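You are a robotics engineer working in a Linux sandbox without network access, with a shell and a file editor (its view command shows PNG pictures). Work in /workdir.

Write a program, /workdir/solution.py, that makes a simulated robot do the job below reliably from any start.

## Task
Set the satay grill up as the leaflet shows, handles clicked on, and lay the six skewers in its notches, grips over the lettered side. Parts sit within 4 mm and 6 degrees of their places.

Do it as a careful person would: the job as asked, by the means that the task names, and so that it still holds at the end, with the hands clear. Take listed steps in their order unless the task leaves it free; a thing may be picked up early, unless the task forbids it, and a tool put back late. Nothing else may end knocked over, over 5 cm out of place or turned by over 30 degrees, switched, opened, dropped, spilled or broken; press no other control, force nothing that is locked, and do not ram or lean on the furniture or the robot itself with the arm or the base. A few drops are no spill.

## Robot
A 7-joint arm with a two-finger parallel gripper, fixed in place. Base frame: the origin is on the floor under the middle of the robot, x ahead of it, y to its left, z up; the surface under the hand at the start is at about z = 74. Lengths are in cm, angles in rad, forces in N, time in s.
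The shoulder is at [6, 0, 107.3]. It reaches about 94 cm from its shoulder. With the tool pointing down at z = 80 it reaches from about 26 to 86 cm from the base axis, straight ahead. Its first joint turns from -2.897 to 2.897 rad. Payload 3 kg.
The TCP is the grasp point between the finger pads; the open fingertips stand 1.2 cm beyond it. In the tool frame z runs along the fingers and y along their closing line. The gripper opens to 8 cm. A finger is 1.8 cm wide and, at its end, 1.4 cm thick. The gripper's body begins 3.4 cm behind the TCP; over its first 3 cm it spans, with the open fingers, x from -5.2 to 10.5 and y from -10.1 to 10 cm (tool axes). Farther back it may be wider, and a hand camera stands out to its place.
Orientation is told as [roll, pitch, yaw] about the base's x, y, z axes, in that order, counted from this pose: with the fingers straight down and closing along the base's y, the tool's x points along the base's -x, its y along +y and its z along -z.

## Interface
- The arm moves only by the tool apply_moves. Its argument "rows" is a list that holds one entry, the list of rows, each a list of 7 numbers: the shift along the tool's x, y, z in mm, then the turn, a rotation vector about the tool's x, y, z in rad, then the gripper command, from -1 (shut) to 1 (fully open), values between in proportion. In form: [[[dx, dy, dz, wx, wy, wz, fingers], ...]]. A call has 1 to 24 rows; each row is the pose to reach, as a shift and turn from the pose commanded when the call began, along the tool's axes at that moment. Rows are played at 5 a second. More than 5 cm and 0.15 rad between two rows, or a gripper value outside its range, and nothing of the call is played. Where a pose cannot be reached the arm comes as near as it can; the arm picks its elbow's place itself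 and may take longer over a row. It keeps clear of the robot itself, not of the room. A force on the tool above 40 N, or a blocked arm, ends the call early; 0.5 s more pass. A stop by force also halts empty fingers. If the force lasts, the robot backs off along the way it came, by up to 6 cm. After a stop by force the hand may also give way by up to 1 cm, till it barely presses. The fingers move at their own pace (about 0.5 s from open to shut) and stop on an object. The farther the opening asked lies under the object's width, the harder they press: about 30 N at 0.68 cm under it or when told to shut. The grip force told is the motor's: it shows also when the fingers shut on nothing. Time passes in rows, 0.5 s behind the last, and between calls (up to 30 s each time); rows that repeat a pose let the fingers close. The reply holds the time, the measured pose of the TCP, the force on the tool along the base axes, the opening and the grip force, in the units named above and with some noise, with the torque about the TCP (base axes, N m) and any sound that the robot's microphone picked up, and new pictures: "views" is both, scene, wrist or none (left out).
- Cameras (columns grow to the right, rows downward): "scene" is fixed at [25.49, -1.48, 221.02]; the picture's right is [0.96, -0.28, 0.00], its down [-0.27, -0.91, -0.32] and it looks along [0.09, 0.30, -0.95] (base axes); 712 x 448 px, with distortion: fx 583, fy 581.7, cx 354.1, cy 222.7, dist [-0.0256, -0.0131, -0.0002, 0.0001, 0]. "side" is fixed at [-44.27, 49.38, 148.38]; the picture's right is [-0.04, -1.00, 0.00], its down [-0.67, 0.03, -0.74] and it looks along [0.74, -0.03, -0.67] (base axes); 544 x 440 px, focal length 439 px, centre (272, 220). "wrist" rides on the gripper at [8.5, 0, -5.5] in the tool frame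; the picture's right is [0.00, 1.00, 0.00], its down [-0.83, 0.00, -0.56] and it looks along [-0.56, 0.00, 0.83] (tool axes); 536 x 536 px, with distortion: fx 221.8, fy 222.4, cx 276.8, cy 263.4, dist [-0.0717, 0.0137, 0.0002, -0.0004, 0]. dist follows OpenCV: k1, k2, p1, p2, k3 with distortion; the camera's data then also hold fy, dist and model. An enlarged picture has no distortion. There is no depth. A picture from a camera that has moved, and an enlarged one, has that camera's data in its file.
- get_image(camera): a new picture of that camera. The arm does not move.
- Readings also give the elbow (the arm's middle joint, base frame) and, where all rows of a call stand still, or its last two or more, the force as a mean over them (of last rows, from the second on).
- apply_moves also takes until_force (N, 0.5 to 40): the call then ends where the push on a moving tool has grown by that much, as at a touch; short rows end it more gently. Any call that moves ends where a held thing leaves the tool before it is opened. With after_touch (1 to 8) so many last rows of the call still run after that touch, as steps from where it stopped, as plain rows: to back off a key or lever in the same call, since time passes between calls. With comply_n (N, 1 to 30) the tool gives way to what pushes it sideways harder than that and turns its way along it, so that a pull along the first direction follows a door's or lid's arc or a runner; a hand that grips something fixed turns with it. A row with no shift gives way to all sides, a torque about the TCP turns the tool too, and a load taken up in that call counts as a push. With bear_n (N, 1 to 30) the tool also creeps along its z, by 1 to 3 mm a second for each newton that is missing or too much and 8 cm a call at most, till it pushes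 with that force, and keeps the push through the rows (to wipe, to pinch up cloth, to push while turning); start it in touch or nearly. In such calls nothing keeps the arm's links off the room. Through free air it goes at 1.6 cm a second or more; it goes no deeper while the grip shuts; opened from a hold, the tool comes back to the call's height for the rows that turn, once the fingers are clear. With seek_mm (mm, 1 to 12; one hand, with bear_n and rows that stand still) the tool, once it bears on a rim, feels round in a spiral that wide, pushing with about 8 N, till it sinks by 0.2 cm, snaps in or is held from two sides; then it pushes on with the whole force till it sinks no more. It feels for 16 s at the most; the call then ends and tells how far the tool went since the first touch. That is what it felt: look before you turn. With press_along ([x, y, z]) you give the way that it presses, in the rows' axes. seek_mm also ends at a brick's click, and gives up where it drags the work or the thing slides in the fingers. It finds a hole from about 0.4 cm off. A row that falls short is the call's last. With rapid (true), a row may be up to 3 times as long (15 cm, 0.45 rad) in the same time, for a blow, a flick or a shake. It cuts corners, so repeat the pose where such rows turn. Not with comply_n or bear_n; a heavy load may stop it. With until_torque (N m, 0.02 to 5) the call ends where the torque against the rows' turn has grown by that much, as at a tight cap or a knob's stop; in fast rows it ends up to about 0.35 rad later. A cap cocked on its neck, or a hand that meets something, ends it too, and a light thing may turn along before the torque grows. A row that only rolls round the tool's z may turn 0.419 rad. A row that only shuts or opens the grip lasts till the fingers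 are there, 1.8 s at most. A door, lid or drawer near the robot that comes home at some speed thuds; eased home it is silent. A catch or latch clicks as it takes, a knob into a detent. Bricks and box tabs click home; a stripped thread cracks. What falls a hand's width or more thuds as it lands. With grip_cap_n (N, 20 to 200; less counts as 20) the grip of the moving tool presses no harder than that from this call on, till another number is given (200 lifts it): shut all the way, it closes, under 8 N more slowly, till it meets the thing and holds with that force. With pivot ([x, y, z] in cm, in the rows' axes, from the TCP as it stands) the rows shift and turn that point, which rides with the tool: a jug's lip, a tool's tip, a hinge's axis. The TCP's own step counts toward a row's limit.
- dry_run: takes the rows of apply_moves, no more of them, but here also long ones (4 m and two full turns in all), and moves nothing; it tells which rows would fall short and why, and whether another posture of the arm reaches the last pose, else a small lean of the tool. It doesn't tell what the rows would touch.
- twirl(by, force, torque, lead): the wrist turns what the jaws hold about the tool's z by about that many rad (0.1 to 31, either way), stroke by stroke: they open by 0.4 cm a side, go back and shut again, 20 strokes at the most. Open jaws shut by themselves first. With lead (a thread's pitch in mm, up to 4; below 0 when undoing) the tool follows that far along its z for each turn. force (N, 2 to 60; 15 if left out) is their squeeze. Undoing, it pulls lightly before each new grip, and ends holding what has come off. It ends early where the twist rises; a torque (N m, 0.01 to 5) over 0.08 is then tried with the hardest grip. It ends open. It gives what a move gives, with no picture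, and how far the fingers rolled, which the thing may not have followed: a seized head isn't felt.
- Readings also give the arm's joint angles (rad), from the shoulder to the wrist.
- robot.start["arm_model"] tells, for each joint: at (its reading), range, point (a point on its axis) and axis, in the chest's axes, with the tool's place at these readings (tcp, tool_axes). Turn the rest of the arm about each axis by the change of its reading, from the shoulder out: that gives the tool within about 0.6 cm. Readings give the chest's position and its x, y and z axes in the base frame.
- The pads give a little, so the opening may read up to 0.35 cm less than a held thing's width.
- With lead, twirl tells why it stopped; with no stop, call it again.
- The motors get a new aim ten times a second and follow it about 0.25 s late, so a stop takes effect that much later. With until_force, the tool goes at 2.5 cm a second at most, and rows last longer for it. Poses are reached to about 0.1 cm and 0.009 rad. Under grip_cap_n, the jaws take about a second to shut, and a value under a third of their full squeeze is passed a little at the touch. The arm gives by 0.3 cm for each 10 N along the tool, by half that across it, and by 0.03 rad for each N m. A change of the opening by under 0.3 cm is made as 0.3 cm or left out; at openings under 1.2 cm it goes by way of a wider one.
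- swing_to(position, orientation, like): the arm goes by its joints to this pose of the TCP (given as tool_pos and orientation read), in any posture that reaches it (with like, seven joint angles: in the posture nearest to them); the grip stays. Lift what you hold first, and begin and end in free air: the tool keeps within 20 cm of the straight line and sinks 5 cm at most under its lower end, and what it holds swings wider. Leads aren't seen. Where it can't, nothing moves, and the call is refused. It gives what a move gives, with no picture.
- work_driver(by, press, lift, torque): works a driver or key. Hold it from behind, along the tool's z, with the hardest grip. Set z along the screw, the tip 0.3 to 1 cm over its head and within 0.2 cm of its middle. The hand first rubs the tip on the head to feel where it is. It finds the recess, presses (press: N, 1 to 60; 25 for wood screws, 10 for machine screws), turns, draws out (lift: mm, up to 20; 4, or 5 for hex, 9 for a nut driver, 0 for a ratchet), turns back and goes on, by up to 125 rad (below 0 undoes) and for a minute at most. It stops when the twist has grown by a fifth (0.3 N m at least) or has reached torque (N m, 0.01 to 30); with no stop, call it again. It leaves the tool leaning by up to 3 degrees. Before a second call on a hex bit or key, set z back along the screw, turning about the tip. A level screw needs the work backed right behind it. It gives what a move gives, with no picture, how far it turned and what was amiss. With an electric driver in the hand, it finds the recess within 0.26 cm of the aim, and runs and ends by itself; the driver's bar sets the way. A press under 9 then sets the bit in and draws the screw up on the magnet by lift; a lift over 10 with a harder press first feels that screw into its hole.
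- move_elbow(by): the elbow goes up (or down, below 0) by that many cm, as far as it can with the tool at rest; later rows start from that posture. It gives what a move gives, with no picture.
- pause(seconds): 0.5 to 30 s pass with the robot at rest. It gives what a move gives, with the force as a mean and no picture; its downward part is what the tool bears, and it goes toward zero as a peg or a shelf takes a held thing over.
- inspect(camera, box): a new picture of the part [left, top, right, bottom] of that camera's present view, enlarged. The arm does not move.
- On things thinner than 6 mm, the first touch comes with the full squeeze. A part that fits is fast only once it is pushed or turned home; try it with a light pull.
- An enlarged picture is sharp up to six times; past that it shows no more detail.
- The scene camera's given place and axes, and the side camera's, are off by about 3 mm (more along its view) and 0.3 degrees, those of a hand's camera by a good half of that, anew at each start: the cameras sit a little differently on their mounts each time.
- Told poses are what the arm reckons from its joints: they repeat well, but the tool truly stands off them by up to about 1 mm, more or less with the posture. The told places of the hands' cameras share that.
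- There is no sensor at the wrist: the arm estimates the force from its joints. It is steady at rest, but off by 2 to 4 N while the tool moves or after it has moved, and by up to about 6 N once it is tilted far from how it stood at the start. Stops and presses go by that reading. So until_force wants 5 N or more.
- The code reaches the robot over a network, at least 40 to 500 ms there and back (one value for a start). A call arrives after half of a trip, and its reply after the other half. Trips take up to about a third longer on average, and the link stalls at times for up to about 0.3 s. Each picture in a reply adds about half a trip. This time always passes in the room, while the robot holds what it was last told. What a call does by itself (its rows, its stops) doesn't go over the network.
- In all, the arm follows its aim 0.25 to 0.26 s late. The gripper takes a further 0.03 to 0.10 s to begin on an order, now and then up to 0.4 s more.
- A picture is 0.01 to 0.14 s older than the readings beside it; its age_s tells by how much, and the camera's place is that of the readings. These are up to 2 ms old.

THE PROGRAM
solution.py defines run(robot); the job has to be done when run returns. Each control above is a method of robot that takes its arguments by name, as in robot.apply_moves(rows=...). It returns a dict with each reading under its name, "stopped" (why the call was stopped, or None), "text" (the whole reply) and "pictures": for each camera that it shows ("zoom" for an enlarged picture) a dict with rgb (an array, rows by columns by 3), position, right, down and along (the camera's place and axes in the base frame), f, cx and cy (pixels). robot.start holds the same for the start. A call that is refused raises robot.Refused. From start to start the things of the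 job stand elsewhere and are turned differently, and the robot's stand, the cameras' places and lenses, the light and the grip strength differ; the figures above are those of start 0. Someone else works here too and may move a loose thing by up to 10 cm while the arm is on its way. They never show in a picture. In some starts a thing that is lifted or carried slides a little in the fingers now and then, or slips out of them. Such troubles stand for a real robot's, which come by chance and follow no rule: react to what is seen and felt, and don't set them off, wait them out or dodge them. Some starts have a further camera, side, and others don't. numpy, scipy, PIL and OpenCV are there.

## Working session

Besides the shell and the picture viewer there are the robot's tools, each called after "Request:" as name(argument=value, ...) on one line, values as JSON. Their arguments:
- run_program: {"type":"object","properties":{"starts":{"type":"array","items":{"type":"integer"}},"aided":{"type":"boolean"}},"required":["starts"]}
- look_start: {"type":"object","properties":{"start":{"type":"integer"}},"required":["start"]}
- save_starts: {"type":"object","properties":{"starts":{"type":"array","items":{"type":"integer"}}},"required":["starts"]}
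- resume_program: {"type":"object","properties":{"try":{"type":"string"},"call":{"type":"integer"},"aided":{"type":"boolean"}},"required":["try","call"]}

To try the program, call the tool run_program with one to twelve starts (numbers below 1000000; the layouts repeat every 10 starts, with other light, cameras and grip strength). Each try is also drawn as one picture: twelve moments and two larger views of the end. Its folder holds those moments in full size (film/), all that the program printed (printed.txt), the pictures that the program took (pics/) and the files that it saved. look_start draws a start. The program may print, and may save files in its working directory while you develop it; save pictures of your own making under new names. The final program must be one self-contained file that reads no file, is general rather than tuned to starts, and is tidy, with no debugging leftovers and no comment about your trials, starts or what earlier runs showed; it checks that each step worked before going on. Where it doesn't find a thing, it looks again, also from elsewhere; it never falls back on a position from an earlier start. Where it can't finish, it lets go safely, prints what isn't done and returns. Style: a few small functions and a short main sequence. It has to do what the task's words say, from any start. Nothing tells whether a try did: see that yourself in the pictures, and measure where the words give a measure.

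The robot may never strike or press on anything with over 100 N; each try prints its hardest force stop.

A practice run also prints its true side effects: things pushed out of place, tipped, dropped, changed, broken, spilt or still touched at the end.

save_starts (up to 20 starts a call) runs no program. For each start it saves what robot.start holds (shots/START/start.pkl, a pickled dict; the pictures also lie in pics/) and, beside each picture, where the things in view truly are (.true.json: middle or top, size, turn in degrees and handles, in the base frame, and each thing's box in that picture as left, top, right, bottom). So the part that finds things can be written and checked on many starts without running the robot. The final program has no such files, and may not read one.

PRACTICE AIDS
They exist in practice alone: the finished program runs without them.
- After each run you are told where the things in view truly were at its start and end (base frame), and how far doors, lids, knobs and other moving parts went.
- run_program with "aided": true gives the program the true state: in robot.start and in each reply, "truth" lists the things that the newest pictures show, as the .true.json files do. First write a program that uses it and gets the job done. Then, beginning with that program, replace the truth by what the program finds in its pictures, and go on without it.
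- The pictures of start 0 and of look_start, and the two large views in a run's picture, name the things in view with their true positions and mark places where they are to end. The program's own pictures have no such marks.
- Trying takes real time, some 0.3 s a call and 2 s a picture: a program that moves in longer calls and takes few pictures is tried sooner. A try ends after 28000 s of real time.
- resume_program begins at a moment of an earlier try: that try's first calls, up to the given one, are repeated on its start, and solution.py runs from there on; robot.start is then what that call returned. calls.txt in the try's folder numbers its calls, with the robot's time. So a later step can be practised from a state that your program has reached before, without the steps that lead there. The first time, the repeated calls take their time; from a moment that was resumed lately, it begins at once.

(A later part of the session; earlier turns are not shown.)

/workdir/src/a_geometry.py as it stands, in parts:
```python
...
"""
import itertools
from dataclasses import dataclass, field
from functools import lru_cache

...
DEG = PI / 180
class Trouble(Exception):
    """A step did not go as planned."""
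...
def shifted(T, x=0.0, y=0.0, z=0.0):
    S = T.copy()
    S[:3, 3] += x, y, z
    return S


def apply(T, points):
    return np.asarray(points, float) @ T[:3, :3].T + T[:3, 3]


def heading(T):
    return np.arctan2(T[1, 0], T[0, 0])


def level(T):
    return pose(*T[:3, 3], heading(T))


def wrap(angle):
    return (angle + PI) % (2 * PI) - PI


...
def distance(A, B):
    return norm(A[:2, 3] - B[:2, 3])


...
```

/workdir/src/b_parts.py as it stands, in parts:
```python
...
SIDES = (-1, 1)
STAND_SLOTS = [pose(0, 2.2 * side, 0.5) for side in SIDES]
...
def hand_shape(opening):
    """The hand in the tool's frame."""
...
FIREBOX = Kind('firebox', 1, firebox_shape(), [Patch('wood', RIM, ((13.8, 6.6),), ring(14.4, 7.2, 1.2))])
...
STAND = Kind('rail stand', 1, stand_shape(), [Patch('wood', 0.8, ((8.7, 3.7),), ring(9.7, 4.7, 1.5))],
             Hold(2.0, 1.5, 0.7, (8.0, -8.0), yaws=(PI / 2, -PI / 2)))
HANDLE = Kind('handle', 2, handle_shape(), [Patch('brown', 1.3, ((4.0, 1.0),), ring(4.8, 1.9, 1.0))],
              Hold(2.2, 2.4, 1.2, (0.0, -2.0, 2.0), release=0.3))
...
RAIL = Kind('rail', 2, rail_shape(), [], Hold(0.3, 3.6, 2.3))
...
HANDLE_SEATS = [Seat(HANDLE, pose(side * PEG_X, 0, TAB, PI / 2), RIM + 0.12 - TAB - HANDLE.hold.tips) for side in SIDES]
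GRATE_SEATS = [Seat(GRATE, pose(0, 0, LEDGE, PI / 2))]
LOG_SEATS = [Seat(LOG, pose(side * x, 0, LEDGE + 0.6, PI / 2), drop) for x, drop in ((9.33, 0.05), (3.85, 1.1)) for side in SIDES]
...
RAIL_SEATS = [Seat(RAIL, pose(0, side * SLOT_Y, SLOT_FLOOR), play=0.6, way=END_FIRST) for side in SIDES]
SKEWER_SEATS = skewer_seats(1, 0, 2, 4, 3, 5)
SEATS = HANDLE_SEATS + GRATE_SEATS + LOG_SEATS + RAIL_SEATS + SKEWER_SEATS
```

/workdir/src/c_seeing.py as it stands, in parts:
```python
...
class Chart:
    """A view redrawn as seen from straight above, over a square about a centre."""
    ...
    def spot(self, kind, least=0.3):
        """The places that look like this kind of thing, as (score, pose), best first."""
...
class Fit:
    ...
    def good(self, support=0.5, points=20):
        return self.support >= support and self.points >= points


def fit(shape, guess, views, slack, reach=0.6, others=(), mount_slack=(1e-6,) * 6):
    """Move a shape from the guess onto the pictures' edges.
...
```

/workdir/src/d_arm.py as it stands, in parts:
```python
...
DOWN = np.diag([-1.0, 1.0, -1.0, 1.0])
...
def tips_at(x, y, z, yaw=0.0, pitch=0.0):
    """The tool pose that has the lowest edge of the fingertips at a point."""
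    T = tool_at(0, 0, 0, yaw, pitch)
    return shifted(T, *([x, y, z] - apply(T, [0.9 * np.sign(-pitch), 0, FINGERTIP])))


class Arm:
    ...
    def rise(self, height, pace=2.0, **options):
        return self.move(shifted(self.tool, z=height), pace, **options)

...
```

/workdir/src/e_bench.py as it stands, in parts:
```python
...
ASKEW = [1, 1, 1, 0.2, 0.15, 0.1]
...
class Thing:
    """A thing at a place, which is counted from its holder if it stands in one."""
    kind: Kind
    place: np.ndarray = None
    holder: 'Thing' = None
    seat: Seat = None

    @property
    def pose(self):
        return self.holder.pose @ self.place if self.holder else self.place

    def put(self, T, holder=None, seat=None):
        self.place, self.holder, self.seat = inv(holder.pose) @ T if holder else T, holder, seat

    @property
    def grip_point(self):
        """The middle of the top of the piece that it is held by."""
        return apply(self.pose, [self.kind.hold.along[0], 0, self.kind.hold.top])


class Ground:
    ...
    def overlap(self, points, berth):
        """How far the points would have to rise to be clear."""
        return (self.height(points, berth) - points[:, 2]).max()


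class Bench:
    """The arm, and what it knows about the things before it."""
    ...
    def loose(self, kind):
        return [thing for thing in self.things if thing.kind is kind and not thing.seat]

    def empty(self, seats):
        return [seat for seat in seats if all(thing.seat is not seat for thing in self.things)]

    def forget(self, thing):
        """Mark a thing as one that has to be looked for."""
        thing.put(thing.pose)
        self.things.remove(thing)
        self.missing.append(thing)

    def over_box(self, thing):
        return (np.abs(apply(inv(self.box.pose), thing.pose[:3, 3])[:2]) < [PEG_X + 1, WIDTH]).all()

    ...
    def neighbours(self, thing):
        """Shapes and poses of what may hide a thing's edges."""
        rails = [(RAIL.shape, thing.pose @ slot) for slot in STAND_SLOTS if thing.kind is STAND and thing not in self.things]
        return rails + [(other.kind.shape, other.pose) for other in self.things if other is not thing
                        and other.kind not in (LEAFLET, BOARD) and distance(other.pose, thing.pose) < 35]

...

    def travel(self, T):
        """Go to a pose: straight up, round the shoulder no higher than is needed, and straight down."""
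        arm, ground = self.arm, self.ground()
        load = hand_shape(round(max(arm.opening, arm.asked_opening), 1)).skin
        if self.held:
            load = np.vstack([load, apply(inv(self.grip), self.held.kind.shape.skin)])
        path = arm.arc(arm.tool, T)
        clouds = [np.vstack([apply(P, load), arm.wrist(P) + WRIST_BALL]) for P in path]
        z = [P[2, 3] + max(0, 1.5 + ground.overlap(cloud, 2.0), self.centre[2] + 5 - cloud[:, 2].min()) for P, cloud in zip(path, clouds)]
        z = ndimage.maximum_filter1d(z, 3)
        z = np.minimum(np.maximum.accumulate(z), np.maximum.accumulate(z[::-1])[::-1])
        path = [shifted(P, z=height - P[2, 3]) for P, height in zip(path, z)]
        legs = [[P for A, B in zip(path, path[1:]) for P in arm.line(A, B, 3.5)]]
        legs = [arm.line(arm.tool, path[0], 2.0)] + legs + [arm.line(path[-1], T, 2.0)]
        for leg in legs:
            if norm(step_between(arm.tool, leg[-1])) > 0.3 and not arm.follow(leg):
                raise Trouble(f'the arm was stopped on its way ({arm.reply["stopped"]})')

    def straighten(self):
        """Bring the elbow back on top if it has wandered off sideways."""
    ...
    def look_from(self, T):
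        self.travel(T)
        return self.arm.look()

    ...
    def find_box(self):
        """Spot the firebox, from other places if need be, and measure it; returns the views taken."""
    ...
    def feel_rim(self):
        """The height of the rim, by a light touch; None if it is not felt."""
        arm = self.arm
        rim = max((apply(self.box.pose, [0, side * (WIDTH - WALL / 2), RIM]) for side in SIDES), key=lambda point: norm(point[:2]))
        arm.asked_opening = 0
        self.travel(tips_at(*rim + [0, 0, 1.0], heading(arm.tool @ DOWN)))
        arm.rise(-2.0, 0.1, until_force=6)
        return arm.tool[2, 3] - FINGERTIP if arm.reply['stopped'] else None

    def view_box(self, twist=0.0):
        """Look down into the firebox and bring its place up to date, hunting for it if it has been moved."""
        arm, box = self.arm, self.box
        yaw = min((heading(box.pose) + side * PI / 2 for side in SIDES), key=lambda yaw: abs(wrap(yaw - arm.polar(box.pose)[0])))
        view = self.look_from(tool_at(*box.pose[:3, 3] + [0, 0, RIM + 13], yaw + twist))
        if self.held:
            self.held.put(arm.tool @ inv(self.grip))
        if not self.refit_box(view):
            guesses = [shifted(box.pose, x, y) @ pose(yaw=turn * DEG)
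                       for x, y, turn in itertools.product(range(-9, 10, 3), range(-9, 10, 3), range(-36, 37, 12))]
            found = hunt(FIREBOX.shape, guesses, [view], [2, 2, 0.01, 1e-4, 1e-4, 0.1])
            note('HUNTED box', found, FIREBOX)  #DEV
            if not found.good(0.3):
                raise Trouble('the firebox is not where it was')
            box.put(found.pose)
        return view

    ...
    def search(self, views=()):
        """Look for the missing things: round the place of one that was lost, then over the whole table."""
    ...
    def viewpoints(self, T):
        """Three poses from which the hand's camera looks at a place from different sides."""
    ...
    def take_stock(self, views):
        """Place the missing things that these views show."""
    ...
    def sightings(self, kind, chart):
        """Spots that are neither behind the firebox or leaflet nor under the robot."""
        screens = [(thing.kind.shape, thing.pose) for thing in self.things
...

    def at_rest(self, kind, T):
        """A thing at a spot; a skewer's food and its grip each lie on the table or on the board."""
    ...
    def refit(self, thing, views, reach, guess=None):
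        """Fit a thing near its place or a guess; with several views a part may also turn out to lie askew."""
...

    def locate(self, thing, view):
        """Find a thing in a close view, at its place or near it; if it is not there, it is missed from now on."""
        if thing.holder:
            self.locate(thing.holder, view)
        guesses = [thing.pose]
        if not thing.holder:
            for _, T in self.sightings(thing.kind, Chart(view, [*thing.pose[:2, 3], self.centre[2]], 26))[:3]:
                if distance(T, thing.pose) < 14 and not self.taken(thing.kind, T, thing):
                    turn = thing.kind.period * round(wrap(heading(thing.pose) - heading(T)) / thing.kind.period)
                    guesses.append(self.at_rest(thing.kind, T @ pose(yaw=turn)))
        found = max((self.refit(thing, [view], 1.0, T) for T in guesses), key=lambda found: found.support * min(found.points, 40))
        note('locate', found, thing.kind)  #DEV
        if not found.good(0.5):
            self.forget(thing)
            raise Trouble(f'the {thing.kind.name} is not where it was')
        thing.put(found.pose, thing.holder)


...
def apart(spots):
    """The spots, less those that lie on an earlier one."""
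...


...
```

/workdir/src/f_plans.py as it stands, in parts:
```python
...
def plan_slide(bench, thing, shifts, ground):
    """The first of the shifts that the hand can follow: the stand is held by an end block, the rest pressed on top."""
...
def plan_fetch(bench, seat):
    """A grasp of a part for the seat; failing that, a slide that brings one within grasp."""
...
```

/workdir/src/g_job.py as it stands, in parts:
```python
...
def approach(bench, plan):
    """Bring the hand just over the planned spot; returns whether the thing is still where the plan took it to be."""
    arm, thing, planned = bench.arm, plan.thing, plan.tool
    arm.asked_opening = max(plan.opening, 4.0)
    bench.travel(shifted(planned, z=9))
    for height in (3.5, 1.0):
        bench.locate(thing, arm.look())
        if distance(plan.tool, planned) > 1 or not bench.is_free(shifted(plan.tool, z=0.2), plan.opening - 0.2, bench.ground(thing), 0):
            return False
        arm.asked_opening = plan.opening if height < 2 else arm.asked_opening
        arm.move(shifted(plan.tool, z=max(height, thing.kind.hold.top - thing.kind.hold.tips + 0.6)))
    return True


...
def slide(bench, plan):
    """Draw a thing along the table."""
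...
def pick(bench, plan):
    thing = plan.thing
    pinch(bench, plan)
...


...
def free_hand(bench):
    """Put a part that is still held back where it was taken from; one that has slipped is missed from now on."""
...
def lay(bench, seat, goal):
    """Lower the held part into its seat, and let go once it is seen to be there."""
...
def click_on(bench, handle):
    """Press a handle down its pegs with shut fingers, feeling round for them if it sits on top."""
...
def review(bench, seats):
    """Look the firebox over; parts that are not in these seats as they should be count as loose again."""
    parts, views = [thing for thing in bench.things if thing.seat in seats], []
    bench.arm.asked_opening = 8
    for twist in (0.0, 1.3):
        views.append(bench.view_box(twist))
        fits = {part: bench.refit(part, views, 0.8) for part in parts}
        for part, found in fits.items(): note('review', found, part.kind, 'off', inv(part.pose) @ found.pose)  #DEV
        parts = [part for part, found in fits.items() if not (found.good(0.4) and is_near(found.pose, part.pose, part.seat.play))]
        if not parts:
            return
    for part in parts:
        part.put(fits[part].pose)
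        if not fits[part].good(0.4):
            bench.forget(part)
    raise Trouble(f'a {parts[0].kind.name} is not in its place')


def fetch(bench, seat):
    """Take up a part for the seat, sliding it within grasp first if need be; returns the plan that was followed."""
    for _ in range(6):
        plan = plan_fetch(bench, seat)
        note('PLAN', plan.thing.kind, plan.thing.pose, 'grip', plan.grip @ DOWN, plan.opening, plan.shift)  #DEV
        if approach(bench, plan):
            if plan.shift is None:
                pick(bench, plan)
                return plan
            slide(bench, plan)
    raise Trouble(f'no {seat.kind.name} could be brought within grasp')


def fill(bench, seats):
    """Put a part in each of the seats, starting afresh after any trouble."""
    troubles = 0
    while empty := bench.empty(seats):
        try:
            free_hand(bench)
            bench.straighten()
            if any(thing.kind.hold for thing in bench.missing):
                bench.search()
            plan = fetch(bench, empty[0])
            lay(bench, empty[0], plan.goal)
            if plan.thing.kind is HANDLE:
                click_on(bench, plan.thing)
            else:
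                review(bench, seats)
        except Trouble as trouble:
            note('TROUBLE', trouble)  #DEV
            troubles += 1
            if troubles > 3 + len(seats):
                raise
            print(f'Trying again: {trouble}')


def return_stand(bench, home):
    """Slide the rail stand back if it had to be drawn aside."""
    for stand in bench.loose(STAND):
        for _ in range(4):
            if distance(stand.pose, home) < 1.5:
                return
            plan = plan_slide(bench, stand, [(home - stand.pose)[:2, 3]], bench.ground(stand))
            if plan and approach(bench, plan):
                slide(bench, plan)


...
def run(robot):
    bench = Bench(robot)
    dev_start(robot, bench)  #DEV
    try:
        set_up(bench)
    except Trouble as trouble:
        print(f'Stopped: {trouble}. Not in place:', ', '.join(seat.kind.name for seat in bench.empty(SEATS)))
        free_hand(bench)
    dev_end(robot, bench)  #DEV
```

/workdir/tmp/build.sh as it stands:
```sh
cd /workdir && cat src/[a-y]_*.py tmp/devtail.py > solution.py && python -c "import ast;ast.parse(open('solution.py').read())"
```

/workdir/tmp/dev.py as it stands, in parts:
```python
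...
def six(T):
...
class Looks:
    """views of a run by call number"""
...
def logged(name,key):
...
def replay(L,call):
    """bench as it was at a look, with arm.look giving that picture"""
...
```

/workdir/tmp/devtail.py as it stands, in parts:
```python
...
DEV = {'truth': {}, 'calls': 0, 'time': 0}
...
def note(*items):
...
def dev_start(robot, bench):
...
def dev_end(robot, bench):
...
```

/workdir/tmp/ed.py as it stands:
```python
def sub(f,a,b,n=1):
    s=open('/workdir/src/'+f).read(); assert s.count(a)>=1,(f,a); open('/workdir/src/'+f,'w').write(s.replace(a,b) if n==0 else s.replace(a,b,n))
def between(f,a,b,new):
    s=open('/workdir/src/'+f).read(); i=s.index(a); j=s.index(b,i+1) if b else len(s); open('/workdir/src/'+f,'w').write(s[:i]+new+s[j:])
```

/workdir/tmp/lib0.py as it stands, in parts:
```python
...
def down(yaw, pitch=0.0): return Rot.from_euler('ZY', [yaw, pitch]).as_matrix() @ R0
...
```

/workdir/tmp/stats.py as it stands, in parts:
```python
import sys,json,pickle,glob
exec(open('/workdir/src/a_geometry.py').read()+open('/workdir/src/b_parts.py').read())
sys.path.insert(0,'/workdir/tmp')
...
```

```bash
cd /workdir; cp -r src old/src_v2; cat > tmp/e1.py <<'E'
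exec(open('/workdir/tmp/ed.py').read())
sub('a_geometry.py','import itertools\n','import itertools\nfrom contextlib import suppress\n')
sub('e_bench.py','''    """A thing at a place, which is counted from its holder if it stands in one."""''','''    """A thing at a place, which is counted from its holder if it stands in one; `home` is where it was first seen."""''')
sub('e_bench.py','''    seat: Seat = None

''','''    seat: Seat = None
    home: np.ndarray = None

''')
sub('e_bench.py','''    def over_box(self, thing):''','''    def enter(self, thing, T):
        """Mark a missing thing as found; the stand brings its rails, and takes back one that has dropped into it."""
        thing.put(T)
        self.missing.remove(thing)
        self.things.append(thing)
        if thing.home is None:
            thing.home = T
            self.things += [Thing(RAIL, slot, thing, home=T @ slot) for slot in STAND_SLOTS if thing.kind is STAND]
        for stand in self.loose(STAND) if thing.kind is RAIL else ():
            if any(norm(apply(inv(stand.pose @ slot), T[:3, 3])[1:]) < 0.4 for slot in STAND_SLOTS):
                thing.put(T, stand)

    def over_box(self, thing):''')
between('e_bench.py','''            guesses = [shifted(box.pose, x, y) @ pose(yaw=turn * DEG)''','''            note('HUNTED box\'''','''            found = best_fit(fit(FIREBOX.shape, T, [view], [2, 2, 0.01, 1e-4, 1e-4, 0.1], 2.0) for T in scatter(box.pose, 7, 0.3))
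''')
sub('e_bench.py','''            self.take_stock([self.look_from(T) for T in self.viewpoints(lost.pose)])
''','''            close = [self.look_from(T) for T in self.viewpoints(lost.pose)]
            self.take_stock(close)
            if lost in self.missing and close:
                self.rummage(lost, close)
''')
sub('e_bench.py','''                    wanted[0].put(found.pose)
                    self.missing.remove(wanted[0])
                    self.things.append(wanted[0])
''','''                    self.enter(wanted[0], found.pose)
''')
sub('e_bench.py','''        for kind in dict.fromkeys(thing.kind for thing in self.missing):''','''        for kind in dict.fromkeys(thing.kind for thing in self.missing):''')
sub('e_bench.py','''    def taken(self, kind, T, but=None):''','''    def rummage(self, thing, views):
        """Hunt for a lost thing round its last place, on top of whatever lies there."""
        ground, shape = self.ground(), thing.kind.shape
        guesses = (shifted(T, z=ground.overlap(apply(T, shape.skin), 0)) for T in scatter(level(thing.pose), 5, 0.6))
        found = best_fit(fit(shape, T, views, ASKEW, 2.0, self.neighbours(thing)) for T in guesses)
        note('RUMMAGED', found, thing.kind)  #DEV
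        if found.good(0.65, 100):
            self.enter(thing, found.pose)

    def taken(self, kind, T, but=None):''')
sub('e_bench.py','''        return [(score, T) for score, T in chart.spot(kind)
''','''        return [(score, T) for score, T in (chart.spot(kind) if kind.patches else ())
''')
between('e_bench.py','''    def locate(self, thing, view):''','''def apart(spots):''','''    def likely_places(self, thing, view):
        """Where a thing may be now: at its place, else further along its slot or at a spot nearby that looks like it."""
        yield thing.pose
        if thing.holder:
            yield from (thing.pose @ pose(side * x) for x in (1.5, 3, 4.5, 6, 7.5) for side in SIDES)
        for _, T in self.sightings(thing.kind, Chart(view, [*thing.pose[:2, 3], self.centre[2]], 26))[:3]:
            if distance(T, thing.pose) < 14 and not self.taken(thing.kind, T, thing):
                turn = thing.kind.period * round(wrap(heading(thing.pose) - heading(T)) / thing.kind.period)
                yield self.at_rest(thing.kind, T @ pose(yaw=turn))

    def locate(self, thing, view):
        """Find a thing in a close view; if it is not at its place or near it, it is missed from now on."""
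        if thing.holder:
            self.locate(thing.holder, view)
        found = best_fit((self.refit(thing, [view], 1.0, T) for T in self.likely_places(thing, view)), 40)
        note('locate', found, thing.kind)  #DEV
        if not found.good(0.5):
            self.forget(thing)
            raise Trouble(f'the {thing.kind.name} is not where it was')
        thing.put(found.pose, thing.holder)


def scatter(T, spread, turn, count=250):
    """Poses strewn ever wider round one."""
    throws = np.random.default_rng(0).normal(size=(count, 3)) * [spread, spread, turn] * np.linspace(0, 1, count)[:, None] ** 0.5
    return [T @ pose(x, y, 0, yaw) for x, y, yaw in throws]


def best_fit(fits, enough=300):
    """The first convincing one of many fits, else the best; more than `enough` points add no weight."""
    tried = []
    for found in fits:
        if found.good(0.84, enough / 2):
            return found
        tried.append(found)
    return max(tried, key=lambda found: found.support ** 2 * min(found.points, enough))


''')
between('g_job.py','def fetch(bench, seat):',None,'''def fetch(bench, seat):
    """Take up a part for the seat, sliding it within grasp first if need be; returns the plan that was followed."""
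    bench.straighten()
    for _ in range(6):
        plan = plan_fetch(bench, seat)
        note('PLAN', plan.thing.kind, plan.thing.pose, 'grip', plan.grip @ DOWN, plan.opening, plan.shift)  #DEV
        if approach(bench, plan):
            if plan.shift is None:
                pick(bench, plan)
                return plan
            slide(bench, plan)
    raise Trouble(f'no {seat.kind.name} could be brought within grasp')


def fill(bench, seats):
    while empty := bench.empty(seats):
        plan = fetch(bench, empty[0])
        lay(bench, empty[0], plan.goal)
        if plan.thing.kind is HANDLE:
            click_on(bench, plan.thing)
        else:
            review(bench, seats)


def return_stand(bench):
    """Slide the rail stand back if it had to be drawn aside."""
    for _ in range(4):
        for stand in bench.loose(STAND):
            if distance(stand.pose, stand.home) < 1.5:
                return
            plan = plan_slide(bench, stand, [(stand.home - stand.pose)[:2, 3]], bench.ground(stand))
            if plan and approach(bench, plan):
                slide(bench, plan)
    raise Trouble('the rail stand is not back in its place')


def insist(bench, step, *arguments):
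    """Do a step; after a trouble, free the hand, look for what is missed and begin the step afresh."""
    for tries_left in reversed(range(8)):
        try:
            free_hand(bench)
            bench.search()
            return step(bench, *arguments)
        except Trouble as trouble:
            note('TROUBLE', trouble)  #DEV
            if not tries_left:
                raise
            print(f'Trying again: {trouble}')


def set_up(bench):
    bench.search(bench.find_box())
    for seats in (HANDLE_SEATS, GRATE_SEATS, LOG_SEATS, RAIL_SEATS):
        insist(bench, fill, seats)
    with suppress(Trouble):
        return_stand(bench)
    insist(bench, fill, SKEWER_SEATS)
    insist(bench, return_stand)


def run(robot):
    bench = Bench(robot)
    dev_start(robot, bench)  #DEV
    try:
        set_up(bench)
    except Trouble as trouble:
        with suppress(Trouble):
            free_hand(bench)
            bench.arm.rise(5)
        print(f'Stopped: {trouble}. Not in place:', ', '.join(seat.kind.name for seat in bench.empty(SEATS)) or 'no part')
    dev_end(robot, bench)  #DEV
''')
E
python tmp/e1.py; sh tmp/build.sh; grep -n "def search" -A18 src/e_bench.py; grep -l hunt tmp/t2*.py; cat tmp/t23.py | head -30
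```

```text
247:    def search(self, views=()):
248-        """Look for the missing things: round the place of one that was lost, then over the whole table."""
249-        arm = self.arm
250-        arm.asked_opening = 8
251-        for lost in [thing for thing in self.missing if thing.place is not None][:1]:
252-            close = [self.look_from(T) for T in self.viewpoints(lost.pose)]
253-            self.take_stock(close)
254-            if lost in self.missing and close:
255-                self.rummage(lost, close)
256-        for turns, radius, height in (((-0.55, 0.55), 52, 36), ((-1.0, 0, 1.0), 46, 30)):
257-            if not any(thing.kind.hold for thing in self.missing):
258-                break
259-            views, bearings = list(views), arm.polar(self.box.pose)[0] + np.array(turns)
260-            for bearing in min(bearings, bearings[::-1], key=lambda order: abs(order[0] - arm.polar(arm.tool)[0])):
261-                views += [self.look_from(arm.from_polar(bearing, radius, self.centre[2] + height)), arm.look('scene')]
262-            self.take_stock(views)
263-
264-    def viewpoints(self, T):
265-        """Three poses from which the hand's camera looks at a place from different sides."""
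exec(open('/workdir/tmp/dev.py').read())
ims=[]; Ls={}
for a in sys.argv[3:]:
    n,c=a.split(':'); c=int(c); L=Ls.setdefault(n,None) or Looks(n); Ls[n]=L; b,v=replay(L,c); S=int(sys.argv[2])
    k,T=min(((k,T) for t in L.truths[c] for k,T in [true_pose(t)] if k and sys.argv[1] in k.name),key=lambda p:norm(apply(p[1],[p[0].hold.along[0],0,0])-v.tool[:3,3]))
    others=[(t.kind.shape,t.pose) for t in b.things if t is not b.held and (t.kind is not k or distance(t.pose,T)>2) and t.kind not in (LEAFLET,BOARD)]
    im=draw(v,[(k.shape,T)],scale=S,others=others,gamma=0.5); P=v.project(apply(T,k.shape.corners)).clip(0,450); u,w=((P.min(0)+P.max(0))/2*S).astype(int)
    w=np.clip(w,420,536*S-420); im=im[w-420:w+420,u-120:u+120].copy(); cv2.putText(im,a[-6:],(5,20),0,0.6,(0,255,255),2); ims.append(im)
sheet(ims,8)
```

```bash
cd /workdir; cat > tmp/e2.py <<'E'
exec(open('/workdir/tmp/ed.py').read())
sub('e_bench.py','''    def travel(self, T):
        """Go to a pose: straight up, round the shoulder no higher than is needed, and straight down."""
        arm, ground = self.arm, self.ground()
        load = hand_shape(round(max(arm.opening, arm.asked_opening), 1)).skin
''','''    def travel(self, T, opening=8):
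        """Go to a pose: straight up, round the shoulder no higher than is needed, and straight down.

        Empty fingers take the given opening once they are up.
        """
        arm, ground = self.arm, self.ground()
        opening = arm.asked_opening if self.held else opening
        load = hand_shape(round(max(arm.opening, opening), 1)).skin
''')
sub('e_bench.py','''                raise Trouble(f'the arm was stopped on its way ({arm.reply["stopped"]})')
''','''                raise Trouble(f'the arm was stopped on its way ({arm.reply["stopped"]})')
            arm.asked_opening = opening
''')
sub('e_bench.py','''        arm.asked_opening = 0
        self.travel(tips_at(*rim + [0, 0, 1.0], heading(arm.tool @ DOWN)))
''','''        self.travel(tips_at(*rim + [0, 0, 1.0], heading(arm.tool @ DOWN)), 0)
''')
sub('e_bench.py','''        arm = self.arm
        arm.asked_opening = 8
''','''        arm = self.arm
''')
sub('g_job.py','''    arm.asked_opening = max(plan.opening, 4.0)
    bench.travel(shifted(planned, z=9))
''','''    bench.travel(shifted(planned, z=9), max(plan.opening, 4.0))
''')
sub('g_job.py','''    bench.arm.asked_opening = 8
''','')
E
python tmp/e2.py; sh tmp/build.sh; grep -n asked_opening src/*.py
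cat > tmp/t27.py <<'E'
exec(open('/workdir/tmp/dev.py').read())
rng=np.random.default_rng(1)
for s in sys.argv[1:]:
    L=Looks(f'024_start{s}'); calls=sorted({c for c,_ in logged(f'024_start{s}','review')})
    for c in calls[::4]:
        b,v=replay(L,c); B=b.box.pose.copy(); a=rng.uniform(0,6.3); G=shifted(B,9*np.cos(a),9*np.sin(a))@pose(yaw=rng.normal()*0.1); t0=time.time()
        found=best_fit(fit(FIREBOX.shape,T,[v],[2,2,0.01,1e-4,1e-4,0.1],2.0) for T in scatter(G,7,0.3))
        print(s,c,six(inv(B)@found.pose)[:4],round(found.support,2),found.points,round(time.time()-t0,1))
E
python tmp/t27.py 40 43 49
```

```text
src/d_arm.py:27:        self.asked_opening = self.opening
src/d_arm.py:82:        fingers = float(np.clip(self.asked_opening / 4 - 1, -1, 1))
src/d_arm.py:107:        self.asked_opening = opening
src/e_bench.py:136:        opening = arm.asked_opening if self.held else opening
src/e_bench.py:151:            arm.asked_opening = opening
src/g_job.py:13:        arm.asked_opening = plan.opening if height < 2 else arm.asked_opening
40 97 [-0.02 -0.11  0.    0.04] 0.88 252 2.4
40 235 [ 0.   -0.11  0.   -0.18] 0.82 252 13.3
40 340 [-0.09 -0.07  0.    0.19] 0.52 252 10.6
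40 462 [-0.08 -0.13  0.    0.04] 0.5 252 8.6
43 97 [-0.07 -0.03  0.   -0.06] 0.87 252 2.5
43 202 [-0.09 -0.03  0.   -0.09] 0.93 252 1.9
43 322 [-0.08 -0.09  0.    0.15] 0.52 252 8.2
43 426 [ 0.11 -0.15  0.   -0.08] 0.5 252 8.9
49 109 [0.11 0.07 0.   0.02] 0.92 252 3.2
49 226 [-0.06  0.02  0.    0.12] 0.91 252 3.1
49 326 [ 0.02  0.04  0.   -0.12] 0.52 252 8.3
49 420 [ 0.11 -0.01  0.   -0.09] 0.52 252 8.5
```

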